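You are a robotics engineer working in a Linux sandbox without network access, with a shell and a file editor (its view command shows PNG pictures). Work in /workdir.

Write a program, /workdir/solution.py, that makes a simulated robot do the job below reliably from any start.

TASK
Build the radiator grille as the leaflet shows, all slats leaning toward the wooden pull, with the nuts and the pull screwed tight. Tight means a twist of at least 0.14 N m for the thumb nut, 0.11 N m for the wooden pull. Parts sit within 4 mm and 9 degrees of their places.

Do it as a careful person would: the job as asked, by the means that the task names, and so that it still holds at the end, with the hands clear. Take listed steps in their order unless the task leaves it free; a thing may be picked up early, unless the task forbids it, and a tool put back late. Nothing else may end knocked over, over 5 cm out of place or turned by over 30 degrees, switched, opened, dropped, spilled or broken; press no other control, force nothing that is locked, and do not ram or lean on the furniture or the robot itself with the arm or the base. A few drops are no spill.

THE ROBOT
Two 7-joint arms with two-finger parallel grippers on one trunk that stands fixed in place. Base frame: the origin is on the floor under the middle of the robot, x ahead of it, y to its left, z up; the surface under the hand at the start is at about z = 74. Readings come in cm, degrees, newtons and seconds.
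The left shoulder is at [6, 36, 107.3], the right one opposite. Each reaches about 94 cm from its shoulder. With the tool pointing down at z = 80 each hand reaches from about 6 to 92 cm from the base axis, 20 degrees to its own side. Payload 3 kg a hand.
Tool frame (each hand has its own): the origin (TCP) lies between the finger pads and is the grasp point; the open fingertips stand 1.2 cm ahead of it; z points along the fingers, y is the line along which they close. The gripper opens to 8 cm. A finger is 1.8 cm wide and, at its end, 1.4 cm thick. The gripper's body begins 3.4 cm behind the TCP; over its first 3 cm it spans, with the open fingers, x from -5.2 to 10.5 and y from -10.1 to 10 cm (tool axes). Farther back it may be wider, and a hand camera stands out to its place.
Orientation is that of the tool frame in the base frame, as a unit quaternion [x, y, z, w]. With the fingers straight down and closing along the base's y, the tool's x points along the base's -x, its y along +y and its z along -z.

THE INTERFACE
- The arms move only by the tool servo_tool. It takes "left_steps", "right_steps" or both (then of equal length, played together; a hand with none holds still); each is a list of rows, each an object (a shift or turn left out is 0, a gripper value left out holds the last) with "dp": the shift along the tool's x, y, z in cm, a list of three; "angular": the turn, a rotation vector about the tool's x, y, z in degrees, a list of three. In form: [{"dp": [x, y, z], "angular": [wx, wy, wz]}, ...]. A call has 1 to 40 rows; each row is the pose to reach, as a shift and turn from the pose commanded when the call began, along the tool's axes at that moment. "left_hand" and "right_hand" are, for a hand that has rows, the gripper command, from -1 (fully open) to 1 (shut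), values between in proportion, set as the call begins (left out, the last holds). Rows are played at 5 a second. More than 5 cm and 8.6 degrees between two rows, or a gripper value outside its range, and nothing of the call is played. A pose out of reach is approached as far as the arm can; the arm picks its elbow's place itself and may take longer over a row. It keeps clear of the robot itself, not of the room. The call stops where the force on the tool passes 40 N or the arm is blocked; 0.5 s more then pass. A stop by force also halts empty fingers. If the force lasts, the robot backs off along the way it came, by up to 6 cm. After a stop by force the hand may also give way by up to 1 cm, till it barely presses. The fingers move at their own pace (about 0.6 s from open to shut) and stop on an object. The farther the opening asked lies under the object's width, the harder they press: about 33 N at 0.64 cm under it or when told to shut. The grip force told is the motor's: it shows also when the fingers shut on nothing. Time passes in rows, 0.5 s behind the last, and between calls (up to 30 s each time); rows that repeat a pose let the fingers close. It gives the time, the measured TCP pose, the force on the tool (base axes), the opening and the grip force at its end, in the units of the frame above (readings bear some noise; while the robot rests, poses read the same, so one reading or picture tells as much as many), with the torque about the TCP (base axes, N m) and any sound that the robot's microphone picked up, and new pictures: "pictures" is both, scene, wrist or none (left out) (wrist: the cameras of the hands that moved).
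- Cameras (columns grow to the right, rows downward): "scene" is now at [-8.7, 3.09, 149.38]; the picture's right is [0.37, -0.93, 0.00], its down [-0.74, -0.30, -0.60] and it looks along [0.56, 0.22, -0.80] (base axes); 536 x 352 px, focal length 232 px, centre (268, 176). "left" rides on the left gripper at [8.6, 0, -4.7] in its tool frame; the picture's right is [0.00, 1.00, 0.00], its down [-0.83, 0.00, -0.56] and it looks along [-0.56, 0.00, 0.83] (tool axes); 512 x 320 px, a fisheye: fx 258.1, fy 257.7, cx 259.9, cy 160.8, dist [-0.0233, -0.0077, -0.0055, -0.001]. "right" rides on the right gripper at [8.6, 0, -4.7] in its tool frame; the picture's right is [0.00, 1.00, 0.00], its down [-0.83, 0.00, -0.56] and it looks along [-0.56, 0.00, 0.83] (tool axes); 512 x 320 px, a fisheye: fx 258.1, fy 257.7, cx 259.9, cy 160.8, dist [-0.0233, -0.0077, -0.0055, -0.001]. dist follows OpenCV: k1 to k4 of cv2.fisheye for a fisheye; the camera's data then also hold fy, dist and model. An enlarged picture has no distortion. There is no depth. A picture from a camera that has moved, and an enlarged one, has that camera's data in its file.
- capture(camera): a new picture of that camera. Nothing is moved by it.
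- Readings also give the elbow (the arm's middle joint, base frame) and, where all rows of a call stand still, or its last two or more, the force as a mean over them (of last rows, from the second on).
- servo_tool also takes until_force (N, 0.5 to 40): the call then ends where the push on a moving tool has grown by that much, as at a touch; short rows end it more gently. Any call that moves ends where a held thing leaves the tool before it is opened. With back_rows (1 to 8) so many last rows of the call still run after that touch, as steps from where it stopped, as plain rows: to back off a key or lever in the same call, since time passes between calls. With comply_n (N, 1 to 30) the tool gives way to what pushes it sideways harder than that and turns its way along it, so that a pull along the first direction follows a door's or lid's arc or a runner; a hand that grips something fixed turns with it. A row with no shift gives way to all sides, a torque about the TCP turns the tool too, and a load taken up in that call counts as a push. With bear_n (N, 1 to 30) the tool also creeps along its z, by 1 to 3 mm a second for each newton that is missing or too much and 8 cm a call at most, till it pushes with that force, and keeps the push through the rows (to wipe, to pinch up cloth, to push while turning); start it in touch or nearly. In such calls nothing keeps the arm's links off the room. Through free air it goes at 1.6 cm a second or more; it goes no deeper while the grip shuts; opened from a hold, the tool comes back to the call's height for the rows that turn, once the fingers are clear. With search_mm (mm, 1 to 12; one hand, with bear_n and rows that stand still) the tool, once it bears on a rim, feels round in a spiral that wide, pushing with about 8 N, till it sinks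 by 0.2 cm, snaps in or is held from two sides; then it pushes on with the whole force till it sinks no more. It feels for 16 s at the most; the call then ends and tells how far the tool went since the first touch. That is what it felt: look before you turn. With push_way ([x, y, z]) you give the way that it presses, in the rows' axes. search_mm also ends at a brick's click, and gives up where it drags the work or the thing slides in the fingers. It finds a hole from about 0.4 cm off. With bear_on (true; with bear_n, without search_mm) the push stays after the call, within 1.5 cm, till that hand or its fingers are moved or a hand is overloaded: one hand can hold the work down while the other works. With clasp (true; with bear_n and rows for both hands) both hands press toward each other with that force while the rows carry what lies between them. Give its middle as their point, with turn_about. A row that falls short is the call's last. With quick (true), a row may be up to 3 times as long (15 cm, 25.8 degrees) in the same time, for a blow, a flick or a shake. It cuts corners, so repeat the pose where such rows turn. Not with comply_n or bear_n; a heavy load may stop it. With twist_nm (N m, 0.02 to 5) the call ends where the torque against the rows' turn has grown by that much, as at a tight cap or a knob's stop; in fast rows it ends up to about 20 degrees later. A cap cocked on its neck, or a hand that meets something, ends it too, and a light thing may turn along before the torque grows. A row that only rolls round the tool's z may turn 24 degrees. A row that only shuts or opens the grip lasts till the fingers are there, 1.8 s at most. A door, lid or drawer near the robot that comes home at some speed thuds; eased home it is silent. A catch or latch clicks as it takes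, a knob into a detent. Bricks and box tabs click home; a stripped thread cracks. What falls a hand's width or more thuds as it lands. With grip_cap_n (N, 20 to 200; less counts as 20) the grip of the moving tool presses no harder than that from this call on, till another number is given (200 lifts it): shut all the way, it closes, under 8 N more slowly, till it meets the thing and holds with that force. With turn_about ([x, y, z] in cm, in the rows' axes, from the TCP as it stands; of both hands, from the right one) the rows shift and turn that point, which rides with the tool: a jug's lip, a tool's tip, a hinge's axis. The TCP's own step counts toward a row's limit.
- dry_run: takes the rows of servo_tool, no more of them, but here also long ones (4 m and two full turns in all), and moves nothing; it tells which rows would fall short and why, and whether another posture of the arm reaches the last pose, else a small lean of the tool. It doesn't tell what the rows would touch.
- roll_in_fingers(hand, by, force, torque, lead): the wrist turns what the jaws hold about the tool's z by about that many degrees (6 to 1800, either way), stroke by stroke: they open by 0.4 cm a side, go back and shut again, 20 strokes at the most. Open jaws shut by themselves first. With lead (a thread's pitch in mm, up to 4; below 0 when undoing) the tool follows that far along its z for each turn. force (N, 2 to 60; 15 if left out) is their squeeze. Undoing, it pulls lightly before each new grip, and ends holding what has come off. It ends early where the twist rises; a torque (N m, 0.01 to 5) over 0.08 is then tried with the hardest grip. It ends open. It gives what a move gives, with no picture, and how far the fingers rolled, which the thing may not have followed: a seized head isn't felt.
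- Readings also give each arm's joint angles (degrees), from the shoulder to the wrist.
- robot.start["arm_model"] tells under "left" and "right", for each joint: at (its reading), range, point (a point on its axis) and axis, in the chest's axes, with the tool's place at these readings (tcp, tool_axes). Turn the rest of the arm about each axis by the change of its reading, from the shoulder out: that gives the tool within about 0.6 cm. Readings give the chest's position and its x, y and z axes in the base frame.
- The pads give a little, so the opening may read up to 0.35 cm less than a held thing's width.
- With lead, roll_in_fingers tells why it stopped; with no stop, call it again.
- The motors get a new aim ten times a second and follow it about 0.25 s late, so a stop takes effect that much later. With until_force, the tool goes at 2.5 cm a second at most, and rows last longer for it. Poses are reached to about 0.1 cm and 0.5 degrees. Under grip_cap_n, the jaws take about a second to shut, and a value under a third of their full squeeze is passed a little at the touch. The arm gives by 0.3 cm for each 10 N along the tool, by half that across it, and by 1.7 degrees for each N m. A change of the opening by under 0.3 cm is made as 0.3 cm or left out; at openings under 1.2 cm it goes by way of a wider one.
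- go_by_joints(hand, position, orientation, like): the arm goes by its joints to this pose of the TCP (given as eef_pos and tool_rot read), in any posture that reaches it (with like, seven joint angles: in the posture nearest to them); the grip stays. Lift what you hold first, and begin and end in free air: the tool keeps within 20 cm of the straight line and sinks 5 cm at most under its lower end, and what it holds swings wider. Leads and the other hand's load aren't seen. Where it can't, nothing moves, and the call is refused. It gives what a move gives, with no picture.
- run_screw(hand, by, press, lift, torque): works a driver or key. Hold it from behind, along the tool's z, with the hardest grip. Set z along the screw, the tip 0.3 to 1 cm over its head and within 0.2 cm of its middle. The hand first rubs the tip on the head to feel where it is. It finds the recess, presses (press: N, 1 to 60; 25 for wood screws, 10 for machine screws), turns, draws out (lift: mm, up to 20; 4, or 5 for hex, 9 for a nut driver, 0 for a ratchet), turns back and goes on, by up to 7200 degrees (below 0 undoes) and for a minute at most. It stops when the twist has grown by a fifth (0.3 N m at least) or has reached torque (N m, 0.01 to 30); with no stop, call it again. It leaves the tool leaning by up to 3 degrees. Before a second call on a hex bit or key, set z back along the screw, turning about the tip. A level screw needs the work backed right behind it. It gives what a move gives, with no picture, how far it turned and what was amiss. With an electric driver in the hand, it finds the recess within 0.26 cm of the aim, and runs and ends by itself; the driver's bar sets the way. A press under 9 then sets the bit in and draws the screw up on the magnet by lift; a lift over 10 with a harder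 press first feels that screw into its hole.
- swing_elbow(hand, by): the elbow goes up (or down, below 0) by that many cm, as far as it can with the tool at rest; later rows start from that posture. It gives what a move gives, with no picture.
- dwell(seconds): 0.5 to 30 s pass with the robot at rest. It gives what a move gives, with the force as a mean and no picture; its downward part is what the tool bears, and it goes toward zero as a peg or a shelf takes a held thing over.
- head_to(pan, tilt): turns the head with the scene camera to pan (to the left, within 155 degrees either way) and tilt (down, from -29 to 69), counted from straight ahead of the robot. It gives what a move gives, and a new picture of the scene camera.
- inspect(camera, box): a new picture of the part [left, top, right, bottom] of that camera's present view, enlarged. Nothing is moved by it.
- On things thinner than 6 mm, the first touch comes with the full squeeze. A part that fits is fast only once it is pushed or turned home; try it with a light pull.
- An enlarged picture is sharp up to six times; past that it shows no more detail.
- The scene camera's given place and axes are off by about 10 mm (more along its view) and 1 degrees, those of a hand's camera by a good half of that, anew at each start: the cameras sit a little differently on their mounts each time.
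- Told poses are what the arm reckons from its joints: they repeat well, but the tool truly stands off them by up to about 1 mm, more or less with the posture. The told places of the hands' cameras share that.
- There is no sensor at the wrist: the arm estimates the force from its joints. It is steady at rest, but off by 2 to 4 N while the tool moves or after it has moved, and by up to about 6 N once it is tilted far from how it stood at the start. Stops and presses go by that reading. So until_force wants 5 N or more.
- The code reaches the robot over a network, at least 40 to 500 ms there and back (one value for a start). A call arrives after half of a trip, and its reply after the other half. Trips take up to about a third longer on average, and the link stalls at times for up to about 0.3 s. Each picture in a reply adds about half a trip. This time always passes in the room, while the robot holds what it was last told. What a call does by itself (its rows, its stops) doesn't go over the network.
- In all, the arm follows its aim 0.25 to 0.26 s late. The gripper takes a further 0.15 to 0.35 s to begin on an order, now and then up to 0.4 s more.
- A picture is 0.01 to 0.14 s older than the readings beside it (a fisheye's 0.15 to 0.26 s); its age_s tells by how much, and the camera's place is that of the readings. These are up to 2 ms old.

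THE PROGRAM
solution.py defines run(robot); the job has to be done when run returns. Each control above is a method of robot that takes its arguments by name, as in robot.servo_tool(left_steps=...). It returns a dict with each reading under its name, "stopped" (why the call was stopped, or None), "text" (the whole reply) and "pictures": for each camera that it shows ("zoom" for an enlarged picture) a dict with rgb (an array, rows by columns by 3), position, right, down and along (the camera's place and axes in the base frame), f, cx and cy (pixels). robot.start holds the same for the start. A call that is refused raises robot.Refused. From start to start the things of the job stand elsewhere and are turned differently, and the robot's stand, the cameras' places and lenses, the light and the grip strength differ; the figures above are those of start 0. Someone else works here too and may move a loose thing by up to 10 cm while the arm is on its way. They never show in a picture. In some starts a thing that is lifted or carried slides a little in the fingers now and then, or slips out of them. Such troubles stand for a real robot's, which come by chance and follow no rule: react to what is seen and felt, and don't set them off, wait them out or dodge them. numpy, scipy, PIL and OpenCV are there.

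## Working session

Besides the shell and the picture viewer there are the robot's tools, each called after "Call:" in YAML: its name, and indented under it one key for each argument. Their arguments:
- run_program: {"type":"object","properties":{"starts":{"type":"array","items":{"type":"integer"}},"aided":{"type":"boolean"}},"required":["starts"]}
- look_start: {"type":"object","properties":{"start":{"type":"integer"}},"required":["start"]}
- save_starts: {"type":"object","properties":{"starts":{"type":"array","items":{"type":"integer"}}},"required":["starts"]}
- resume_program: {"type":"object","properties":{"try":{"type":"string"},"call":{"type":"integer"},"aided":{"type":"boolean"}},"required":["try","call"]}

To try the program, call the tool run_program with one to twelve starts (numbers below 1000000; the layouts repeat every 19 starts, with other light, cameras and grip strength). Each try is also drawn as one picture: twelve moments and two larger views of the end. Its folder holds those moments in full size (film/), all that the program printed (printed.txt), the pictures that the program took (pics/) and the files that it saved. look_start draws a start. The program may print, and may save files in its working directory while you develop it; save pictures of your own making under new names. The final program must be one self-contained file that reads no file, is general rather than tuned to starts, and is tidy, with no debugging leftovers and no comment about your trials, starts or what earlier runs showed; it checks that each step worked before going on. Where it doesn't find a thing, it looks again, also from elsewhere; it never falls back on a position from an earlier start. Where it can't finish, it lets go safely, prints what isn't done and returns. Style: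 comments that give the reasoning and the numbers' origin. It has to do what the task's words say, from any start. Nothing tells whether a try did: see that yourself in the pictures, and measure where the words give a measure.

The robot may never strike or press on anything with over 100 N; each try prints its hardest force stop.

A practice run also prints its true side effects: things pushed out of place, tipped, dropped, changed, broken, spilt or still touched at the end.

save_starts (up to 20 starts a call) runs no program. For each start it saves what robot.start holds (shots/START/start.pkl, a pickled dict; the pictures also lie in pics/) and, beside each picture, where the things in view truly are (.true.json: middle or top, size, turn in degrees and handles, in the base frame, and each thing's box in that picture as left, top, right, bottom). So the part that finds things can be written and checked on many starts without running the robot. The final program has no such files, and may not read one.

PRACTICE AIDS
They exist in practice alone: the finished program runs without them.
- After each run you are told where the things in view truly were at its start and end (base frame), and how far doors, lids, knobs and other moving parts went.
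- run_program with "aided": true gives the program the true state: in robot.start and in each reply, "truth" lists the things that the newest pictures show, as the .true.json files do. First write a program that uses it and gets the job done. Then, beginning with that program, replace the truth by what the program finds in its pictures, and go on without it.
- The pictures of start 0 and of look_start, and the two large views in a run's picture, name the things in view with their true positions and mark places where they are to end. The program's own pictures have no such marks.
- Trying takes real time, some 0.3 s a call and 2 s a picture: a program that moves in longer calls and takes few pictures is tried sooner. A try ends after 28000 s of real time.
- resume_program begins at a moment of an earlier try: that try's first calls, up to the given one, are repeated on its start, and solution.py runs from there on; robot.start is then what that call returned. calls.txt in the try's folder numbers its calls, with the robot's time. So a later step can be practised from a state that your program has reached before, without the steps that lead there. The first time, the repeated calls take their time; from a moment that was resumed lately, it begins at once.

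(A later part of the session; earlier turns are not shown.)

```bash
cd /workdir/dev; cat src/40_bench.py
```

```text
# ----------------------------------------------------------------------------------------------
# What lies where
# ----------------------------------------------------------------------------------------------

AREA = ((18, -40), (92, 78))   # the part of the bench that is searched: about what the arms can reach
KIT = {"strip": 2, "rail": 2, "slat": SLOTS, "pull": 1, "nut": 4}
MATCH = 0.55                   # a shape in its true place finds well over this share of its edges
CLUTTER_TOP = 3.5              # the other things on the bench (tea boxes, card) are no higher
# The hands' cameras look at these places for what the head can't see, behind a shoulder or behind a part.
LOOKOUTS = {"left": [(36, 54), (62, 52), (68, 30), (42, 26)], "right": [(68, 4), (68, -22), (42, -24), (42, 0)]}


def around(point, reach):
    return point[:2] - reach, point[:2] + reach


def corners_of(things, margin=0.0):
    """The corners of the things' bounding boxes."""
    boxes = [(thing.pose, thing.shape.bounds[0] - margin, thing.shape.bounds[1] + margin) for thing in things]
    return np.vstack([pose.at(list(product(*zip(low, high)))) for pose, low, high in boxes])


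def in_a_row(slats):
    """The largest set of these slats that stands side by side."""
    rows = [[other for other in slats if abs(wrap(other.pose.yaw - slat.pose.yaw, 180)) < 6
             and abs(slat.pose.local(other.pose.p)[0]) < 3] for slat in slats]
    return max(rows, key=len, default=[])


def hand_boxes(opening):
    """Boxes round the hand in the tool's axes, drawn out backward along the way in; measured in pictures of it."""
    boxes = [((-2.3, -10.1, -30), (2.3, 10.1, -PALM)), ((-3.3, -10.5, -30), (3.3, 10.5, -8)),  # the body
             ((-5.2, -1.9, -30), (0, 1.9, -4.8)), ((6.7, -1.6, -30), (10.5, 1.6, -4))]         # a block, the camera
    for front, thickness in ((TIP, 1.45), (0.2, 1.7), (-0.9, 2.3)):
        boxes += [((-0.9, opening / 2, -30), (0.9, opening / 2 + thickness, front)),
                  ((-0.9, -opening / 2 - thickness, -30), (0.9, -opening / 2, front))]
    return np.array(boxes)


class Bench:
    def __init__(self, body):
        self.body = body
        self.frame = None
        self.loose, self.fitted = [], []      # the parts that wait, and those in the grille
        self.holders = []                     # the slats' rack and the strips' stand
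        self.clutter = np.zeros((0, 3))       # points on whatever else stands on the bench

    @property
    def things(self):
        return [self.frame, *self.fitted, *self.loose, *self.body.room.leaflets, *self.holders]

    def others(self, *these):
        return [thing for thing in self.things if thing not in these]

    def waiting(self, name):
        return [thing for thing in self.loose if thing.name == name]

    def missing(self):
        """How many parts of each kind aren't accounted for."""
        counts = {name: count - sum(thing.name == name for thing in self.things) for name, count in KIT.items()}
        return {name: count for name, count in counts.items() if count > 0}

    def grille(self, *more):
        """The frame with what is in it, to be fitted to pictures as one: it slides on the bench at a light push.

        Slats and strips have too much play in their places to tell where it is.
        """
        rails = [thing for thing in self.fitted if thing.name == "rail"]
        return Group([self.frame, *rails], ON_TABLE, riders=[*self.fitted, *more])

    def overview(self):
        """The bench from the head, in four enlarged parts, with both arms out of the way."""
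        for arm in self.body.arms:
            arm.park()
        return [self.body.look(list(product(xs, ys, (TABLE, TABLE + 3))))
                for xs in ((16, 56), (52, 94)) for ys in ((-40, 21), (17, 80))]

    def get_bearings(self, pan, tilt):
        """Finds the frame and the room, learns on the frame how the three cameras truly sit, and finds the kit."""
        body = self.body
        for arm in body.right, body.left:
            arm.park()
        body.aim_head(pan, tilt)
        views = self.overview()
        self.frame = self.sight_frame(views, AREA)
        self.map_room(views)
        self.calibrate(body.left)
        self.calibrate(body.right)
        views = self.overview()
        align(views[:1], [self.sight_frame(views, AREA).pose], Group([self.frame], FIXED + 1e-6))
        share, = fit(views, [Group([self.frame], FIXED)], mounts=[body.mount], reaches=ROUGH)
        log("scene share", share, body.mount.pose.p, np.degrees(Pose().step_to(body.mount.pose)[3:]))  #DBG
        if share < 0.7:
            raise Trouble("the head's camera and the hands' don't agree on the frame")
        self.map_room(views)
        self.take_stock(views, RESTS)

    def sight_frame(self, views, area):
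        """The frame as these views show it, turned the same way round as it was last seen."""
        found = sightings("frame", RESTS["frame"], views, area, [], 1)
        if not found:
            raise Trouble("the frame isn't to be seen")
        frame, = found
        if self.frame is not None and abs(wrap(frame.pose.yaw - self.frame.pose.yaw)) > 90:
            frame.pose = frame.pose.turned(Z, 180)
        return frame

    def map_room(self, views):
        views, room = [self.body.whole["scene"], *views], self.body.room
        room.front, room.left = bench_edges(views, ((10, -40), (92, 90)))
        room.leaflets = find_leaflets(views)
        log("room", room.front, room.left, [(l.pose.p[:2], round(l.pose.yaw)) for l in room.leaflets])  #DBG

    def calibrate(self, arm):
        """Only with the right mount do views from different sides put the frame in one place."""
        frame, views, poses = self.frame, [], []
        frame.pose = flat(*frame.pose.p[:2], TABLE, frame.pose.yaw)
        outward = heading(frame.pose.p - arm.chain.points[0])
        for swing, pitch, along in ((0, 20, 0), (-55, 10, 4), (-25, 0, -5), (25, 25, 5), (60, 10, -4)):
            with suppress(Trouble):  # three good views are enough
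                arm.travel(arm.viewpoint(frame.pose.at((along, 0, FRAME_BED)), 27, outward + swing, pitch))
                view = arm.look(corners_of([frame], 2))
                poses.append(self.sight_frame([view], around(frame.pose.p, 40)).pose)
                views.append(view)
        if len(views) < 3:
            raise Trouble(f"the {arm.side} camera doesn't see the frame")
        align(views, poses, Group([frame], ON_TABLE + 1e-6))
        share, = fit(views, [Group([frame], ON_TABLE)], mounts=[arm.mount], reaches=ROUGH)
        log(arm.side, len(views), "share", share, "mount", arm.mount.pose.p, np.degrees(Pose().step_to(arm.mount.pose)[3:]), "frame", frame.pose.p, frame.pose.yaw)  #DBG
        if share < 0.7:
            raise Trouble(f"the {arm.side} camera's views of the frame don't agree")
        # The pull's stud is grey; at the other end the same spot shows red wood.
        spots = [frame.pose.at([(end * PULL_STUD_X, 0, FRAME_BED + z) for z in (0.2, 0.4, 0.6)]) for end in (1, -1)]
        redness = [np.median([tint(view.colours(view.project(spot)[None]))[..., 1] for view in views
                              if view.sees(spot).all()]) for spot in spots]
        log("stud redness", np.array(redness))  #DBG
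        if redness[0] > redness[1]:
            frame.pose = frame.pose.turned(Z, 180)
        arm.park()

    def survey(self):
        """After a mishap: where is everything now?"""
        views = self.overview()
        self.find_grille(views)
        # What was known stays, unless the pictures show it gone.
        self.loose = [thing for thing in self.loose if overlap(thing, self.frame)
                      or fit(views, [Group([thing], ON_TABLE / 10)], self.others(thing), unseen=1)[0] > MATCH]
        self.take_stock(views, RESTS)

    def find_grille(self, views):
        """It is where it was, or else at one of the red-brown outlines of its size round there."""
        grille, before = self.grille(), self.frame.pose
        plan = Map(views, TABLE + 2, around(before.p, 36))
        outlines = plan.rectangles(37, 20, cv2.dilate(plan.like("frame"), np.ones((45, 45))), plan.bare, 3)
        # An outline may be some 4 cm off, which is more than the fit makes up for among so many like edges.
        guesses = [flat(x, y, TABLE, yaw).moved(along, across) for _, x, y, yaw in outlines
                   for along, across in product((0, -3.5, 3.5), (0, -2, 2))]
        results = [(-0.65, Pose(before.p))]
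        for guess in [before, *guesses]:
            grille.put(flat(*guess.p, wrap(guess.yaw - before.yaw, 180)))
            share, = fit(views, [grille], self.fitted, reaches=WIDE)
            log("survey: grille", share, self.frame.pose.p, self.frame.pose.yaw)  #DBG
            if share > 0.78:
                return
            results.append((-share, grille.pose))
        grille.put(least(results)[1])
        if least(results) is results[0]:
            raise Trouble("the frame isn't to be seen")

    def take_stock(self, views, rests):
        """Finds the parts that aren't accounted for: in the head's views, then with the hands' cameras."""
        self.find_missing(views, AREA, rests)
        for arm in self.body.arms:
            for x, y in LOOKOUTS[arm.side]:
                if self.missing():
                    target = np.array([x, y, TABLE])
                    arm.travel(arm.viewpoint(target, 28, heading(target - arm.chain.points[0]), 20))
                    self.find_missing([arm.look()], around(target, 26), rests)
            arm.park()
        for name, holder in ("strip", "stand"), ("slat", "rack"):
            poses = [thing.pose for thing in self.waiting(name)]
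            if len(poses) > 1 and all(known.name != holder for known in self.holders):
                x, y, _ = np.mean([pose.p for pose in poses], 0)
                self.holders.append(part(holder, flat(x, y, TABLE, poses[0].yaw)))
        plan = Map(views, TABLE, AREA)
        strange = plan.seen & ~plan.bare & ~plan.cover(self.things, 1.5)
        strange = cv2.morphologyEx(strange.astype(np.uint8), cv2.MORPH_OPEN, np.ones((7, 7))) > 0
        points = plan.points[::3, ::3][strange[::3, ::3]]
        self.clutter = points[points[:, 0] > self.body.room.front + 1] + CLUTTER_TOP * Z

    def find_missing(self, views, area, rests):
        """Each kind found explains away a part of the picture, so the large parts come first."""
        for name, count in self.missing().items():
            found = sightings(name, rests[name], views, area, self.things, count + 2 * (name == "slat"))
            if name == "slat":  # other pale edges can pass for a slat, but they don't stand in the rack's row
                row = in_a_row(self.waiting(name) + found)
                found = [slat for slat in found if slat in row]
            self.loose += found[:count]
            log(name, [(t.pose.p[:2].round(1).tolist(), round(t.pose.yaw), round(float(t.sureness), 2)) for t in found])  #DBG

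    def clearance(self, pose, opening, ignore=()):
        """The least distance from the hand at a pose, and on its way in along its z, to anything on the bench."""
        points = [self.clutter, *(thing.pose.at(thing.shape.points) for thing in self.others(*ignore))]
        points = pose.local(np.vstack(points))
        points = points[np.abs(points[:, :2]).max(1) < 14]
        boxes = hand_boxes(opening)
        gaps = [box_distance(points, low, high).min(initial=3) for low, high in boxes]
        outline = pose.at([corner for low, high in boxes for corner in product(*zip(low, high))])
        # The bench's height is known better than anything on it, so the hand may come nearer to it.
        return min(*gaps, 3 * (outline[:, 2].min() - TABLE), self.body.room.gaps(outline, 0).min())

    def free_spots(self, thing, R):
        """Poses for a thing, lying as R has it, on bare bench with room for the fingers; the middle comes first."""
        corners = np.vstack(thing.shape.corners) @ R.T
        rest = Pose(-np.r_[corners.mean(0)[:2], corners[:, 2].min()], R)
        places = sorted(product(range(30, 72, 3), range(-30, 46, 3)), key=lambda at: np.hypot(at[0] - 48, at[1]))
        clutter = self.clutter[:, :2]
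        for place, yaw in product(places, range(0, 360, 45)):
            pose = flat(*place, TABLE, yaw) @ rest
            spine = pose.at(thing.shape.spine)
            if spine[:, 0].min() > self.body.room.front + 3 and all(
                    box_distance(other.pose.local(spine), *other.shape.bounds).min() > 3.3 for other in self.others(thing)
            ) and np.linalg.norm(spine[:, None, :2] - clutter, axis=2).min(initial=9) > 3.3:
                yield pose
```

```bash
cd /workdir/dev; cat src/50_skills.py
```

```text
# ----------------------------------------------------------------------------------------------
# Where the parts go, and how they can be held
# ----------------------------------------------------------------------------------------------

def slat_seat(k):
    middle = Pose((slot_middle(k, 1.74), 0, FRAME_BED + 1.74), turn(Y, LEAN))  # its lower corner on the slot's floor
    return middle.turned(Z, 90).moved(z=-SLAT_HEIGHT / 2)


# The places in the frame, in the leaflet's order. The slats go in from the end far from the pull.
SEATS = {"rail": [flat(0, side * STUD_Y, FRAME_BED) for side in (-1, 1)],
         "slat": [slat_seat(k) for k in range(SLOTS)],
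         "strip": [flat(0, side * STUD_Y, FRAME_BED + RAIL_HEIGHT) for side in (-1, 1)],
         "nut": [flat(end * STUD_X, side * STUD_Y, FRAME_BED + RAIL_HEIGHT + STRIP_HEIGHT)
                 for end in (-1, 1) for side in (-1, 1)],
         "pull": [flat(PULL_STUD_X, 0, FRAME_BED)]}
# Turns about its z that leave a part as it was.
SYMMETRY = {name: [flat(0, 0, 0, yaw) for yaw in range(0, 360, step)]
            for name, step in {"rail": 360, "strip": 180, "slat": 180, "nut": 30, "pull": 30}.items()}


class Grip:
    """A tool pose in a part's axes, and the part's width there. With then, the other hand takes over by that grip."""

    def __init__(self, pose, width, then=None):
        self.pose, self.width, self.then = pose, width, then
        self.opening = width + 0.8


def from_above(x, height, yaw=0.0):
    return flat(x, 0, height, yaw) @ Pose(R=DOWN)


# The grips by which parts are fitted. The fingertips stay clear of what is under or beside the part in its
# seat. A rail is held by a tooth; slat and strip so that an end shows in the hand's camera, and a slide with it.
GRIPS = {"rail": [Grip(from_above(-0.9, RAIL_HEIGHT, yaw), 2.2) for yaw in (0, 180)],
         "slat": [Grip(from_above(-1, SLAT_HEIGHT), 0.6)],
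         "strip": [Grip(from_above(-9, TIP + 0.15), 2.2)],
         "nut": [Grip(from_above(0, TIP + 0.15), 2.2)],
         "pull": [Grip(from_above(0, 4.5, 180), 2.8)]}


def down_to_the_bench(x, yaw, tilt=0, lean=0):
    """A tool pose with the fingertips 2 mm over the bench. A tilt above 0 lifts the camera, a lean one finger."""
    pose = from_above(x, 0, yaw).turned(Y, tilt).turned(X, lean)
    return pose.shifted((0.2 - pose.at(list(product((-0.9, 0.9), (-2.9, 2.9), [TIP])))[:, 2].min()) * Z)


def on_lying_pull(along, yaw, tilt=0):
    """The same over the lying pull, this far from its foot, in the pull's axes."""
    return LYING_PULL.inverse() @ down_to_the_bench(along - PULL_HEIGHT / 2, yaw, tilt)


# A part that lies the wrong way up is taken by one hand and handed to the other. The cameras point
# away from each other, which leaves about 1.5 cm between the hands.
TURNING_GRIPS = {"pull": [Grip(on_lying_pull(0.85, 0), 2.2, *GRIPS["pull"])]}
# Where something is in the way of that, the part is first moved to a free spot by any grip that gets at it.
TILTS = (0, 12, -15, 24, 35, 45, 53)  # beyond these, the camera or the hand's body would touch the bench
SHIFTING_GRIPS = {"nut": [Grip(down_to_the_bench(0, yaw, tilt, lean), 2.2)
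                          for lean in (0, -10, 10) for tilt in TILTS for yaw in (0, 10, 20)],
                  "pull": [Grip(on_lying_pull(along, yaw + back, tilt), width) for tilt in TILTS for back in (0, 180)
                           for along, yaw, width in ((0.85, 0, 2.2), (PULL_HEIGHT / 2, 90, PULL_HEIGHT))]}


# ----------------------------------------------------------------------------------------------
# Getting a part into the right hand
# ----------------------------------------------------------------------------------------------

TOUCH = 7.0     # N; the force reading is off by up to 4 N while the tool moves
CRAMPED = 20.0  # the effort of a pose that is taken only where there is no other
# A part shifts along the pads and turns about the line between them. Across them it only seems to, by the
# camera's own error, which then applies to the frame in the same picture too.
IN_HAND = np.array([0.5, 0.3, 0.3, 0.005, 0.05, 0.01])
SLIDES = [Pose(), *(Pose((x, 0, z), turn(Y, tilt)) for x, z, tilt in product((-0.25, 0.25), (-0.2, 0.2), (-3, 3)))]


class Handler:
    def __init__(self, robot):
        self.body = Body(robot)
        self.bench = Bench(self.body)

    def effort(self, arm, thing, pose, grip):
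        """How awkward it is to take a thing, or let it go, at a pose; infinite where it can't be done."""
        tool = pose @ grip.pose
        if tool.R[2, 2] > -0.55:  # if the hand leans farther, the wrist is down among the things on the bench
            return np.inf
        room = self.bench.clearance(tool, grip.opening, [thing])
        if room < -0.3:  # the hand's boxes are about that much larger than the hand
            return np.inf
        return arm.plan([above(tool), tool])[1] + 10 * max(0, 0.5 - room) + CRAMPED * (room < 0)

    def easiest(self, arm, thing, pose, grip):
        """Of the poses that are as good as this one for the thing, the (effort, pose) that suits the arm best."""
        return least((self.effort(arm, thing, pose @ same, grip), pose @ same) for same in SYMMETRY[thing.name])

    def choose(self, things, seats):
        """Shares the things out among the seats, and returns the easiest pair as (thing, way).

        The way is (effort, arm, grip, the thing's pose, its place); its effort is infinite where no hand reaches both.
        """
        frame, ways = self.bench.frame.pose, [[(np.inf,)] * len(seats) for _ in things]
        for arm, grip in product(self.body.arms, GRIPS[things[0].name]):
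            takes = [self.easiest(arm, thing, thing.pose, grip) for thing in things]
            puts = [self.easiest(arm, things[0], frame @ seat, grip) for seat in seats]
            for (i, (take, pose)), (k, (put, place)) in product(enumerate(takes), enumerate(puts)):
                ways[i][k] = least([ways[i][k], (take + put, arm, grip, pose, place)])
        pairs = zip(*linear_sum_assignment([[min(way[0], 200) for way in row] for row in ways]))
        return min(((things[i], ways[i][k]) for i, k in pairs), key=lambda pair: pair[1][0])

    def fetch(self, name, seats):
        """Gets a part into a hand that can fit it in one of the seats. Returns that arm and the seat."""
        frame = self.bench.frame
        for leg in range(4):
            things = self.bench.waiting(name)
            if not things:
                raise Trouble(f"no {name} is to be seen")
            # One that has fallen on the frame is in the way of the rest.
            things = [thing for thing in things if overlap(thing, frame)] or things
            thing, (effort, *way) = self.choose(things, seats)
            if effort < (CRAMPED if leg == 0 and name in SHIFTING_GRIPS else np.inf):
                arm, grip, thing.pose, place = way
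                log("choose", arm.side, name, thing.pose.p, round((thing.pose @ grip.pose).yaw), "place", place.p, round((place @ grip.pose).yaw), "cost", effort)  #DBG
                seat = frame.pose.inverse() @ place
                self.take(arm, thing, grip)
                return arm, seat
            arm = self.take_somehow(thing)
            if arm.grip.then:
                arm = self.hand_over(arm)
                effort, place = least(self.easiest(arm, thing, frame.pose @ seat, arm.grip) for seat in seats)
                if effort < np.inf:
                    return arm, frame.pose.inverse() @ place
            self.set_down(arm)
        raise Trouble(f"no hand reaches both the {name} and its place")

    def take_somehow(self, thing):
        """Takes a part that has to be turned over, or brought within the other arm's reach. Returns the arm."""
        choices = []
        for grips, detour in (GRIPS, 0), (TURNING_GRIPS, 0), (SHIFTING_GRIPS, 10):
            for grip, arm in product(grips.get(thing.name, ()), self.body.arms):
                if not choices or least(choices)[0] > detour + 4 * bool(detour):  # no easy way is known yet
                    effort, pose = self.easiest(arm, thing, thing.pose, grip)
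                    choices.append((effort + detour, arm, grip, pose))
        effort, arm, grip, pose = least(choices)
        if effort == np.inf:
            raise Trouble(f"no hand can get at the {thing.name}")
        thing.pose = pose
        log("somehow", arm.side, thing.name, thing.pose.p, "tool z", (pose @ grip.pose).R[:, 2], "width", grip.width, "then", grip.then is not None, "cost", effort)  #DBG
        self.take(arm, thing, grip)
        return arm

    def take(self, arm, thing, grip):
        arm.other.park()
        arm.travel(above(thing.pose @ grip.pose).moved(x=2), thing.pose @ grip.pose)
        arm.set_opening(grip.opening)
        self.sight(thing, arm.look(corners_of([thing], 2)), ON_TABLE, 0.6)
        arm.slide((thing.pose @ grip.pose).moved(z=-2.5))
        self.sight(thing, arm.look(), ON_TABLE / 30, 0.3)  # a last look, with the fingertips just over it
        if arm.feel(thing.pose @ grip.pose, TOUCH) > 0.3:
            raise Trouble(f"the fingers met something on the way down to the {thing.name}")
        self.grasp(arm, thing, grip)
        arm.rise()
        self.check_load(arm)

    def sight(self, thing, view, spread, doubt):
        before = thing.pose  #DBG
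        guesses = [thing.pose.shifted((x, y, 0)) for x, y in product((0, -doubt, doubt), repeat=2)]
        share = best_fit([view], thing, guesses, spread, self.bench.others(thing))
        log("  sight", share, thing.pose.p, thing.pose.yaw, "moved", np.array(before.apart(thing.pose)))  #DBG
        if share < MATCH:
            self.bench.loose.remove(thing)
            raise Trouble(f"the {thing.name} isn't where it was seen")

    def grasp(self, arm, thing, grip):
        arm.set_opening(0)
        if not self.holds(arm, grip):
            raise Trouble(f"the fingers shut to {arm.opening} cm, which isn't the {thing.name}'s width")
        arm.load, arm.grip, arm.hold = thing, grip, arm.pose.inverse() @ thing.pose
        thing.lay = np.eye(3) if grip in GRIPS[thing.name] else thing.pose.R  # how it can be put down again

    @staticmethod
    def holds(arm, grip):
        return abs(arm.opening - grip.width + 0.15) < 0.3  # the pads give, so the opening reads a little less

    def check_load(self, arm):
        if not self.holds(arm, arm.grip):
            raise Trouble(f"the fingers stand at {arm.opening} cm: the {arm.load.name} isn't held as it was")

    def look_at_load(self, arm, grille=False):
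        """Sees how the part sits in the fingers; with the grille in the same picture, the camera's errors cancel."""
        view, thing = arm.look(), arm.load
        self.check_load(arm)
        before, held = self.bench.frame.pose, arm.hold  #DBG
        share = best_fit([view], thing, [arm.pose @ slide @ arm.hold for slide in SLIDES], IN_HAND, [], arm.pose)
        if share < MATCH:
            raise Trouble(f"the {thing.name} has shifted in the fingers")
        arm.hold = arm.pose.inverse() @ thing.pose
        shares = fit([view], [self.bench.grille()], self.bench.things, reaches=ROUGH) if grille else [1]
        log("  load", share, shares[0], "frame moved", (self.bench.frame.pose.p - before.p)[:2], self.bench.frame.pose.yaw - before.yaw, "slid", arm.hold.p - held.p, np.degrees(Rotation.from_matrix(arm.hold.R @ held.R.T).as_rotvec()))  #DBG
        if shares[0] < MATCH:
            raise Trouble("the frame isn't where it was seen")

    def let_go(self, arm):
        arm.load = None
        arm.set_opening(arm.grip.opening)
        arm.slide(arm.aim.moved(z=-3))

    def hand_over(self, giver):
        """The hands meet in a V over the middle of the bench. Returns the arm that has the part afterwards."""
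        taker, thing, grip = giver.other, giver.load, giver.grip.then
        tools = giver.grip.pose, grip.pose
        level = Rotation.align_vectors([-Z], [unit(tools[0].R[:, 2] + tools[1].R[:, 2])])[0].as_matrix()
        choices = [(np.inf,)]
        for x, yaw in product((46, 54), range(0, 360, 20)):
            pose = flat(x, 0, CARRY + 2, yaw) @ Pose(R=level)
            giving, give = giver.plan([pose @ tools[0]])
            taking, take = taker.plan([(pose @ tools[1]).moved(z=-8), pose @ tools[1]])
            if give + take < np.inf:
                gap = giver.balls(giving).gaps(taker.balls(taking).centres[Chain.ARM], Chain.RADII[Chain.ARM]).min()
                choices.append((give + take + max(0, 12 - gap), pose))
        effort, *pose = least(choices)
        if effort == np.inf:
            raise Trouble("the hands can't meet")
        log("hand over", pose[0].p, "cost", effort)  #DBG
        giver.travel(pose[0] @ tools[0])
        taker.set_opening(grip.opening)
        taker.travel((thing.pose @ grip.pose).moved(z=-8), thing.pose @ grip.pose)
        self.look_at_load(giver)
        goal = thing.pose @ grip.pose
        taker.slide(goal.moved(z=-3.5))
        if taker.feel(goal, TOUCH) > 0.3:
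            raise Trouble(f"the {taker.side} hand met something on its way to the {thing.name}")
        self.grasp(taker, thing, grip)
        self.let_go(giver)
        giver.slide(giver.aim.moved(z=-6))
        giver.park()
        self.check_load(taker)
        return taker

    def set_down(self, arm):
        """Puts the load on a free spot of the bench, if possible one where either hand can take it."""
        thing, held, choices = arm.load, Grip(arm.hold.inverse(), arm.grip.width), [(np.inf,)]
        onward = GRIPS[thing.name] + TURNING_GRIPS.get(thing.name, [])
        for pose in islice(self.bench.free_spots(thing, thing.lay), 0, 150, 3):
            effort = self.effort(arm, thing, pose, held)
            if effort < np.inf:
                effort += sum(min(20, *(self.easiest(either, thing, pose, grip)[0] for grip in onward))
                              for either in self.body.arms)
                choices.append((effort, pose))
            if effort < 8:
                break
        effort, *pose = least(choices)
        if effort == np.inf:
            raise Trouble(f"there is no free spot for the {thing.name}")
        log("set down", thing.name, pose[0].p, pose[0].yaw, "cost", effort)  #DBG
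        goal = pose[0] @ held.pose
        arm.other.park()
        arm.travel(above(goal), goal)
        arm.slide(goal.moved(z=-3))
        arm.feel(goal, TOUCH, 0.3)
        self.let_go(arm)
        thing.pose = pose[0]
```

```bash
cd /workdir/dev; cat src/60_fitter.py src/90_debug.py collect.py; cat build.py; cat r; ls
```

```text
# ----------------------------------------------------------------------------------------------
# Building the grille
# ----------------------------------------------------------------------------------------------

TORQUES = {"nut": 0.2, "pull": 0.17}  # N m: what the task asks for, and 0.06 for the error of the reading
ONTO_THREAD = 0.42                    # a nut or the pull slips this far onto its stud before the thread takes
STROKE = 170                          # degrees that the hand turns before it takes a new grip
TRIES = 6                             # mishaps in a row before giving up
PRESS = 15.0                          # N that take a bar down over studs that rub
# How far a bar is lowered over its studs before it is looked at. A rail, 3 cm thick, jams if it tips by 4 degrees.
JUST_ON = {"rail": 0.8, "strip": 1.3}
# Where the end of a bar that missed its stud is tried next, along and across: by most of a hole's play at a time.
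NUDGES = [(0, 0), (0, 0.15), (0, -0.15), (0.15, 0), (-0.15, 0), (0, 0.3), (0, -0.3)]


class Fitter(Handler):
    def __init__(self, robot):
        super().__init__(robot)
        self.slack = []  # (thing, seat, arm) for what sits on its stud but isn't tight yet

    def free_seats(self, name):
        frame = self.bench.frame
        taken = [frame.pose.local(thing.pose.p)[:2] for thing in self.bench.fitted if thing.name == name]
        return [seat for seat in SEATS[name] if all(np.linalg.norm(seat.p[:2] - spot) > 1 for spot in taken)]

    def next_step(self):
        if self.slack:
            return self.tighten
        for name in SEATS:
            seats = self.free_seats(name)
            if seats:
                return partial(self.fit_part, name, seats[:1] if name == "slat" else seats)
        return None

    def build(self):
        self.find_the_work()
        mishaps = 0
        while self.next_step():
            try:
                if mishaps:
                    self.recover()
                self.next_step()()
                mishaps = 0
                if sum(t.name in ("slat",) for t in self.bench.fitted) in (0, 11): dump(self, "s%d.pkl" % self.body.calls)  #DBG
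            except Trouble as trouble:
                mishaps += 1
                log("TROUBLE", self.body.clock, trouble); dump(self, "t%d.pkl" % self.body.calls); [arm.look() for arm in self.body.arms if arm.aim.p[2] < 110]  #DBG
                if mishaps == TRIES:
                    raise
                print(f"Looking again, as {trouble}.")

    def find_the_work(self):
        for pan, tilt in (14, 50), (0, 45), (30, 50):
            try:
                return self.bench.get_bearings(pan, tilt)
            except Trouble as trouble:
                print(f"Looking from elsewhere, as {trouble}.")
        raise Trouble("the work can't be made out")

    def free_hands(self):
        """Opens an empty hand and draws it back; sets down what a hand still holds."""
        for arm in sorted(self.body.arms, key=lambda arm: arm.load is not None):
            if arm.load is not None and arm.opening > 0.25:
                self.set_down(arm)
            elif arm.aim.apart(arm.home)[0] > 1:
                if arm.load in self.bench.loose:  # it has slipped out, and has to be found anew
                    self.bench.loose.remove(arm.load)
                arm.load = None
                arm.set_opening(min(arm.opening + 0.8, 8))
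                arm.slide(arm.aim.moved(z=-3))
            arm.park()

    def recover(self):
        self.free_hands()
        self.bench.survey()

    def fit_part(self, name, seats):
        arm, seat = self.fetch(name, seats)
        thing, frame = arm.load, self.bench.frame
        arm.travel(above(frame.pose @ seat @ arm.grip.pose), frame.pose @ seat @ arm.grip.pose)
        self.look_at_load(arm, grille=True)
        put = self.into_slots if name == "slat" else self.onto_thread if name in TORQUES else self.over_studs
        height = put(arm, seat)
        self.let_go(arm)
        self.confirm(arm, thing, seat.shifted(height * Z))
        self.bench.loose.remove(thing)
        self.bench.fitted.append(thing)
        if name in TORQUES:
            self.slack.append((thing, seat, arm))

    def into_slots(self, arm, seat):
        """Slides a slat in along its lean, as far as the fingers have room; the last bit it slides by itself."""
        bench, slat = self.bench, arm.load
        for attempt in range(3):
            goal = bench.frame.pose @ seat @ arm.hold.inverse()
            early = next((back for back in np.arange(0.1, 1.0, 0.1)
                          if bench.clearance(goal.moved(z=-back), arm.grip.opening, [slat]) > 0.3), 1.0)
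            arm.slide(goal.moved(z=-3.4))
            short = arm.feel(goal.moved(z=-early), TOUCH, 0.3)
            log("  early", early, "short", short)  #DBG
            if short < 0.25:
                return 0.0
            arm.slide(goal.moved(z=-6))
            self.look_at_load(arm, grille=True)
        raise Trouble(f"the slat stays {short:.1f} cm short of its place")

    def over_studs(self, arm, seat):
        """Lowers a rail or a strip over its two studs."""
        frame, bar, tip = self.bench.frame, arm.load, STUD_TOP - seat.p[2]
        missed = np.ones(2, bool)
        for along, across in NUDGES:
            front, back = across * missed
            nudge = flat(along, (front + back) / 2, 0, heading((2 * STUD_X, front - back)))
            goal = frame.pose @ seat @ nudge @ arm.hold.inverse()
            arm.slide(goal.shifted((tip + 0.6) * Z))
            arm.feel(goal.shifted((tip - JUST_ON[bar.name]) * Z), TOUCH, 0.2)
            # An end that misses its stud tips the bar in the fingers with too little force to be felt, and
            # farther down the other end would jam. So there is a look when it is just on.
            self.look_at_load(arm)
            ends = bar.pose.at([(STUD_X, 0, 0), (-STUD_X, 0, 0)])[:, 2] - TABLE - STUD_TOP
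            log("  ends", ends, arm.force)  #DBG
            missed = ends > -0.5 * JUST_ON[bar.name]
            if not missed.any():
                break
            arm.slide(arm.aim.shifted(3 * Z), 1.0)
            self.look_at_load(arm, grille=True)
        else:
            raise Trouble(f"the {bar.name} doesn't go onto its studs")
        for _ in range(4):
            arm.feel(goal.shifted(-0.3 * Z), PRESS, 0.3)
            log("  short", arm.pose.p[2] - goal.p[2], arm.force)  #DBG
            if arm.pose.p[2] - goal.p[2] < 0.3:
                break
            # It rubs. Shrinking circles leave the frame with its studs in the middle of the holes.
            self.spiral(arm, np.linspace(0.25, 0.05, 16))
        return 0.0

    def onto_thread(self, arm, seat):
        """Sets a nut or the pull on its stud. Returns how far above its seat it is then."""
        name = arm.load.name
        tip = (PULL_STUD_TOP if name == "pull" else STUD_TOP) - seat.p[2]
        goal = self.bench.frame.pose @ seat.shifted((tip - ONTO_THREAD) * Z) @ arm.hold.inverse()
        arm.slide(goal.shifted(Z))
        for reach in 0.2, 0.3, 0.4, 0.5:
            arm.feel(goal.shifted(-0.4 * Z), TOUCH, 0.15)
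            short = arm.pose.p[2] - goal.p[2]
            log("  short", short, arm.force)  #DBG
            # Heights are known to about a millimetre, so in doubt it feels round for the hole once.
            if short < (0.08 if reach == 0.2 else ONTO_THREAD / 2):
                return tip - ONTO_THREAD
            self.spiral(arm, np.r_[np.linspace(0.08, reach, 16), np.linspace(reach, 0.05, 8)], press=0.15)
        raise Trouble(f"the {name} doesn't go onto its stud")

    @staticmethod
    def spiral(arm, radii, press=0.0):
        """Circles about the tool's axis, 8 rows a round. The arm gives 0.15 cm for a press of 5 N."""
        middle, angles = arm.aim, np.arange(len(radii)) * np.pi / 4
        arm.servo([*(middle.moved(r * np.cos(a), r * np.sin(a), press) for r, a in zip(radii, angles)), middle])

    def confirm(self, arm, thing, seat):
        """Looks whether a part that has been let go is in its seat, well within the 4 mm and 9 degrees allowed."""
        bench = self.bench
        arm.slide(above(arm.aim).moved(x=2))
        thing.pose = bench.frame.pose @ seat
        views = [arm.look(corners_of([thing], 7) if thing.name in TORQUES else None)]
        if thing.name in JUST_ON:  # a bar's far end, and the height of both, show better from the side
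            arm.travel(arm.viewpoint(thing.pose.p, 22, wrap(bench.frame.pose.yaw + 90, 180), 0))
            views.append(arm.look())
        fit(views, [bench.grille(thing)], bench.things, reaches=ROUGH)
        place = bench.frame.pose @ seat
        share, = fit(views, [Group([thing], FREE / 10)], bench.others(thing))
        if share < 0.85:  # it may have stuck on its way in, at one end or both
            stuck = [place.moved(z=up).turned(Y, tilt * up) for up in (0.5, 1.0, 2.0) for tilt in (0, -3, 3)]
            share = best_fit(views, thing, [thing.pose, *stuck], FREE / 5, bench.others(thing))
        off = np.linalg.norm(thing.pose.at(thing.shape.spine) - place.at(thing.shape.spine), axis=1).max()
        angle = place.apart(thing.pose)[1]
        log("  confirm", share, bench.frame.pose.local(thing.pose.p) - seat.p, angle, "off", off)  #DBG
        if share < MATCH and thing in bench.loose:
            bench.loose.remove(thing)
        if share < MATCH or off > 0.38 or angle > 6:
            raise Trouble(f"the {thing.name} doesn't sit in its place")
        thing.pose = place

    def plan_strokes(self, arm, goal, opening):
        """The tool's pose in the middle of the widest stroke that there is room for, and that stroke's angle."""
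        joints, cost = arm.plan([above(goal), goal])
        if cost == np.inf:
            raise Trouble(f"the {arm.side} hand can't reach {goal.p.round()}")
        # The servo shares a roll among the joints, which swings the elbow by about 0.08 cm a degree.
        elbow_room = self.body.room.gaps(arm.balls(joints).centres[Chain.ELBOW], Chain.RADII[Chain.ELBOW]).min()
        widest = np.clip(2 * (elbow_room - 2) / 0.08, 60, STROKE) // 10
        # Turns that leave the last joint 40 degrees short of its ends, the middle of its range first.
        turns = arm.chain.roll_sense * (arm.chain.limits[6].mean() - joints[6]) + np.arange(-120, 121, 10)
        low_things = self.bench.others(*self.body.room.leaflets)
        free = np.array([self.bench.clearance(goal.turned(Z, angle), opening, low_things) > 0.3 for angle in turns])
        for steps in range(int(widest), 2, -1):
            for first in sorted(range(len(turns) - steps), key=lambda k: abs(2 * k + steps - len(turns))):
                middle = goal.turned(Z, turns[first] + 5 * steps)
                if free[first:first + steps + 1].all() and arm.plan([above(middle), middle])[1] < np.inf:
                    return middle, 10.0 * steps
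        raise Trouble("there is no room to turn the hand")

    def tighten(self):
        """Spins a nut or the pull down in long strokes, and has the robot feel its way through the last turn."""
        (thing, seat, arm), = self.slack
        frame, (grip,) = self.bench.frame, GRIPS[thing.name]
        # The pads are long enough for the whole way down, so every stroke starts at the same height.
        goal = (self.easiest(arm, thing, frame.pose @ seat, grip)[1] @ grip.pose).shifted(0.1 * Z)
        middle, stroke = self.plan_strokes(arm, goal, grip.opening + 0.5)
        arm.other.park()
        arm.travel(above(middle), middle)
        arm.set_opening(grip.opening)
        arm.slide(middle.moved(z=-3))
        if arm.feel(middle, TOUCH) > 0.3:
            raise Trouble(f"the fingers met something on the way down to the {thing.name}")
        start, pitch = middle.turned(Z, -stroke / 2), THREAD_MM / 10
        turns = (frame.pose.local(thing.pose.p)[2] - seat.p[2]) / pitch
        log("  turns", turns, "stroke", stroke, self.body.clock)  #DBG
        for _ in range(int((min(turns, 6) - 1) * 360 / stroke)):
            arm.roll_to(start)
            arm.set_opening(0)
            if arm.opening < grip.width / 2:
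                self.bench.fitted.remove(self.slack.pop()[0])
                raise Trouble(f"the fingers shut to {arm.opening} cm: the {thing.name} isn't on its stud")
            arm.roll(stroke, pitch * stroke / 360)
            thing.pose = thing.pose.moved(z=-pitch * stroke / 360)
            arm.set_opening(grip.opening)
        for _ in range(int(8 * 360 / stroke)):
            arm.roll_to(start)
            arm.slide(start)
            reply = self.body.call("roll_in_fingers", hand=arm.side, by=stroke, force=15,
                                   torque=TORQUES[thing.name], lead=THREAD_MM)
            arm.aim = arm.pose
            self.body.trace("   rolled", arm.pose.p, arm.joints, reply["stopped"])  #DBG
            if "rose to the torque" in reply["text"]:
                break
            if reply["stopped"]:
                raise Trouble(reply["stopped"])
        else:
            raise Trouble(f"the {thing.name} doesn't get tight")
        arm.grip = grip
        self.let_go(arm)
        self.confirm(arm, thing, seat)
        self.slack.clear()

    def undone(self):
        counts = {name: len(self.free_seats(name)) for name in SEATS}
        return [*(f"tightening the {thing.name}" for thing, *_ in self.slack),
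                *(f"fitting {count} x {name}" for name, count in counts.items() if count)]


def run(robot):
    fitter = Fitter(robot)
    try:
        fitter.build()
    except Trouble as trouble:
        print(f"Giving up, as {trouble}. Not done: {', '.join(fitter.undone())}.")
    else:
        print("The grille is built; the nuts and the pull are tight.")
    with suppress(Trouble):
        fitter.free_hands()
    print("clock", fitter.body.clock, "calls", fitter.body.calls)  #DBG
def dump(B, name):  #DBG
    import io  #DBG
    class P(pickle.Pickler):  #DBG
        def persistent_id(self, o):  #DBG
            if o is B.body.robot: return ('robot',)  #DBG
            if isinstance(o, Shape):  #DBG
                for k, v in SHAPES.items():  #DBG
                    if v is o: return ('shape', k)  #DBG
            if isinstance(o, type) and globals().get(o.__name__) is o: return ('class', o.__name__)  #DBG
            if isinstance(o, np.ndarray) and o.ndim == 3 and o.size > 100000: return ('image', o.shape)  #DBG
    with open(name, 'wb') as f: P(f, 2).dump(B)  #DBG
def undump(f, robot):  #DBG
    class U(pickle.Unpickler):  #DBG
        def persistent_load(self, k):  #DBG
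            return robot if k[0] == 'robot' else SHAPES[k[1]] if k[0] == 'shape' else globals()[k[1]] if k[0] == 'class' else np.zeros(k[1], np.float32)  #DBG
    return U(f).load()  #DBG
def resume(robot, path):  #DBG
    F = undump(open(path, 'rb'), robot)  #DBG
    F.body.call('dwell', seconds=0.5)  #DBG
    return F  #DBG
def run(robot):
    import zlib
    rng = np.random.default_rng(zlib.crc32(robot.start["pictures"]["scene"]["rgb"].tobytes()))
    F = Fitter(robot); F.find_the_work(); B = F.bench; body = F.body
    count = [0]
    def drop(name, where=None):
        seats = F.free_seats(name)
        thing, (effort, *way) = F.choose(B.waiting(name), seats[:1] if name == "slat" else seats)
        if effort < np.inf:
            arm, grip, thing.pose, place = way
            if name == "slat":
                thing = B.waiting(name)[rng.integers(len(B.waiting(name)))]
                e, thing.pose = F.easiest(arm, thing, thing.pose, grip)
                if e == np.inf: return
            F.take(arm, thing, grip)
        else:
            arm = F.take_somehow(thing); place = B.frame.pose @ seats[0]
        share = rng.uniform(0, 1) ** 2 if where is None else where
        way = (place.p - arm.aim.p) * (1, 1, 0)
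        spot = arm.aim.shifted(way * share)
        if share > 0.3: spot = spot.turned(Z, rng.uniform(-30, 30))
        if arm.plan([spot])[1] < np.inf and share > 0.03: arm.travel(spot)
        speed = unit(way) * rng.uniform(0, 1.2)
        arm.load = None
        arm.servo([arm.aim.shifted(speed * k) for k in range(1, 6)], arm.grip.opening)
        site = np.r_[(arm.aim @ arm.hold).p[:2] - 2 * speed[:2], TABLE + 2]
        B.loose.remove(thing)
        body.call("dwell", seconds=2)
        views = []
        outward = heading(site - arm.chain.points[0])
        for swing, pitch in (0, 32), (-55, 5), (55, 5), (0, -10):
            with suppress(Trouble):
                arm.travel(arm.viewpoint(site, 26, outward + swing, pitch))
                views.append(arm.look([site + (x, y, 0) for x in (-19, 19) for y in (-19, 19)]))
        count[0] += 1
        dump(F, "d%d.pkl" % count[0])
        pickle.dump(dict(name=name, site=site, side=arm.side, was=(thing.pose.p, thing.pose.R), share=share,
                         views=[(v.rgb.astype(np.uint8), v.told.p, v.told.R, v.focal, v.centre) for v in views]), open("v%d.pkl" % count[0], "wb"))
        log("DROPPED", count[0], name, site, share)
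    plan = []
    kind = rng.integers(3)
    if kind == 0:
        plan = [("drop", "slat", 0), ("drop", "rail", None), ("drop", "nut", None), ("drop", "pull", None), ("drop", "strip", 0), ("drop", "rail", 0), ("drop", "slat", None), ("drop", "nut", 0), ("drop", "strip", None)]
    elif kind == 1:
        plan = [("fit", "rail"), ("fit", "rail"), ("drop", "slat", 0), ("drop", "nut", 0), ("drop", "pull", 0), ("drop", "slat", 0.9), ("drop", "nut", 0.8), ("drop", "strip", None), ("drop", "slat", None)]
    else:
        plan = [("fit", "rail"), ("fit", "rail"), *[("fit", "slat")] * 5, ("drop", "slat", None), ("drop", "nut", 0.85), ("drop", "slat", 1.0), ("drop", "pull", None), ("drop", "strip", 0.9), ("drop", "nut", None)]
    for what, name, *where in plan:
        try:
            if what == "fit":
                F.fit_part(name, F.free_seats(name)[:1 if name == "slat" else 9])
            elif B.waiting(name):
                drop(name, *where)
        except Trouble as trouble:
            log("TROUBLE", body.clock, trouble); print(what, name, trouble)
            with suppress(Trouble): F.free_hands()
    F.free_hands()
    B.overview()
import sys,glob,re
# build.py [extra.py] : src + optional test main;  --final strips the debug lines
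final='--final' in sys.argv; extra=[a for a in sys.argv[1:] if not a.startswith('--')]
src=''.join(open(f).read() for f in sorted(glob.glob('/workdir/dev/src/*.py')))
for f in extra: src+='\n\n'+open(f).read()
if final: src=''.join(l for l in src.splitlines(True) if not l.rstrip().endswith('#DBG'))
open('/workdir/solution.py','w').write(src.rstrip()+'\n')
compile(src,'solution.py','exec')
#!/bin/bash
# run a snippet from stdin with lib loaded
cd /workdir/dev; { echo "from truth import *"; cat; } > /workdir/dev/_snip.py; python3 _snip.py "$@"
_snip.py
base.py
build.py
cal1.py
cal2.py
cal3.py
cal4.py
cal5.py
collect.py
feas.py
kin.py
lib.py
loadbench.py
loadfit.py
m1.py
m2.py
mont.py
ortho.py
r
shapefit.py
src
src_bak1
src_bak2
src_bak3
sub.py
sv.py
svtest.py
t1.py
t2.py
t3.py
t4.py
t5.py
t6.py
t7.py
t8.py
tile.py
truth.py
```

```bash
cd /workdir/dev; cat truth.py lib.py sv.py sub.py; nproc; free -g | head -2; ls ../runs | tail -15
```

```text
from lib import *
def truth(s):
    T={}
    for c in ('scene','left','right'):
        for t in json.load(open(f'/workdir/shots/{s}/pics/000_{c}.true.json'))['things']: T[(t['name'],tuple(t['centre']))]=t
    out={}
    for t in T.values():
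        n={'grille frame':'frame','slotted rail':'rail','cover strip':'strip','louvre slat':'slat'}[t['name']]
        out.setdefault(n,[]).append(flat(t['centre'][0],t['centre'][1],t['foot_top_z'][0],t['yaw']+(90 if n=='slat' else 0)))
    return out
import glob, json, pickle, os
_src=''.join(open(f).read() for f in sorted(glob.glob('/workdir/dev/src/*.py')))
open('/tmp/_all.py','w').write(_src)
exec(compile(_src,'/tmp/_all.py','exec'))
np.set_printoptions(precision=3,suppress=True,linewidth=170)
def loadpic(f):
    p={k:(np.array(v) if isinstance(v,list) else v) for k,v in json.load(open(f[:-4]+'.json')).items()}
    p['rgb']=cv2.imread(f)[...,::-1].copy(); return p
def overlay(view,things,sc=2,gain=1.0,others=(),rot=False):
    im=(255*np.clip(view.rgb*gain/255.,0,1)**0.7).astype(np.uint8)
    im=cv2.resize(im,None,fx=sc,fy=sc,interpolation=cv2.INTER_CUBIC)
    for t in things:
        e=Edges(view,t,[o for o in (*things,*others) if o is not t])
        if not len(e.points): continue
        px=view.project(t.pose.at(e.points))
        for u in (px+0.5)*sc-0.5:
            cv2.circle(im,(int(round(u[0]*8)),int(round(u[1]*8))),6,(0,255,255),-1,cv2.LINE_AA,3)
    return im[::-1,::-1].copy() if rot else im
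def plane(view,pose,ur,vr,s,gain=1,grid=1):
    us=np.arange(ur[0],ur[1]-1e-6,1/s); vs=np.arange(vr[1],vr[0]+1e-6,-1/s)
    P=np.stack([*np.meshgrid(us,vs),np.zeros((len(vs),len(us)))],-1)
    im=cv2.remap(view.rgb,view.project(pose.at(P)).astype(np.float32),None,cv2.INTER_CUBIC)
    im=(255*np.clip(im/255.*gain,0,1)**0.7).astype(np.uint8).copy()
    if grid:
        for u in np.arange(np.ceil(ur[0]/grid)*grid,ur[1],grid):
            x=int(round((u-ur[0])*s)); cv2.line(im,(x,0),(x,8),(255,255,0),1); cv2.putText(im,'%g'%u,(x+1,20),0,0.4,(255,255,0),1)
            for v in np.arange(np.ceil(vr[0]/grid)*grid,vr[1],grid):
                y=int(round((vr[1]-v)*s)); cv2.circle(im,(x,y),1,(0,255,255),-1)
        for v in np.arange(np.ceil(vr[0]/grid)*grid,vr[1],grid):
            y=int(round((vr[1]-v)*s)); cv2.putText(im,'%g'%v,(1,y),0,0.4,(255,255,0),1)
    return im
def tile(ims,cols,f='/workdir/out/a.png'):
    H=max(i.shape[0] for i in ims); W=max(i.shape[1] for i in ims); rows=(len(ims)+cols-1)//cols
    M=np.zeros((rows*H,cols*W,3),np.uint8)
    for k,i in enumerate(ims):
        if i.ndim==2: i=np.dstack([i]*3)
        M[k//cols*H:k//cols*H+i.shape[0],k%cols*W:k%cols*W+i.shape[1]]=i
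    cv2.imwrite(f,M[...,::-1])
class Rb: pass
def state(path):
    return undump(open(path,'rb'),Rb())
def runpics(run):
    return sorted(glob.glob(f'/workdir/runs/{run}/pics/*.png'))
def plot(B,f='/workdir/out/a.png',s=8):
    im=np.full((80*s,125*s,3),255,np.uint8)
    def dots(p,c,r):
        for x,y in p[:,:2]: cv2.circle(im,(int((80-y)*s),int((95-x)*s)),r,c,-1)
    dots(B.clutter,(0,0,255),2)
    for t in B.things: dots(t.pose.at(t.shape.points) if len(t.shape.points) else corners_of([t]),(0,0,0),0)
    cv2.imwrite(f,im)
def sceneviews(run,F,k=1):
    """k-th overview of a run"""
    V=[];fs=[f for f in runpics(run) if 'zoom' in f]
    for f in fs:
        P=loadpic(f)
        if P['position'][2]>140: V.append(View(P,F.body.mount,[a.at_home for a in F.body.arms]))
    return V[4*k:4*k+4] if k>=0 else V[-4:]
def runpics(run):
    return sorted(glob.glob(f'/workdir/runs/{run}/pics/*.png'),key=lambda f:int(os.path.basename(f).split('_')[0]))
def calls(run):
    return [l.split() for l in open(f'/workdir/runs/{run}/calls.txt') if l[0].isdigit()]
def picat(run,t0,t1):
    """pictures taken between two clock times: (time, file)"""
    C=[c for c in calls(run) if c[3] in('inspect','capture','head_to')]
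    fs=[f for f in runpics(run) if not os.path.basename(f).startswith('000')]
    return [(float(c[1]),f) for c,f in zip(C,fs) if t0<=float(c[1])<=t1]
def pk(run,pre='t'):
    return sorted(glob.glob(f'/workdir/runs/{run}/{pre}[0-9]*.pkl'),key=lambda f:int(os.path.basename(f)[1:-4]))
from truth import *
class Rb: pass
def mkview(t,m,bl=()):
    rgb,p,R,f,c=t
    return View(dict(rgb=rgb,position=p,right=R[:,0],down=R[:,1],along=R[:,2],f=f[0],cx=c[0],cy=c[1]),m,bl)
def load(s):
    D=pickle.load(open(glob.glob(f'/workdir/runs/01[34]_start{s}/survey.pkl')[0],'rb'))
    r=Rb(); r.start=pickle.load(open(f'/workdir/shots/{s%19}/start.pkl','rb'))
    B=Body(r)
    for a,q in zip(B.arms,D['q']): a.joints=q
    V=[mkview(t,B.mount,[a.balls() for a in B.arms]) for t in D['tiles']]
    return B,V[0],V[1:]
def sub(f,a,b,n=1):
    p='/workdir/dev/src/'+f; s=open(p).read(); assert s.count(a)>=1,(f,a); assert n==0 or s.count(a)==n,(f,a,s.count(a)); open(p,'w').write(s.replace(a,b))
2
               total        used        free      shared  buff/cache   available
Mem:               3           0           3           0           0           3
026_start47
026_start48
026_start51
027_start41
027_start42
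027_start44
027_start45
027_start49
027_start50
027_start51
027_start52
027_start53
027_start54
027_start55
027_start56
```

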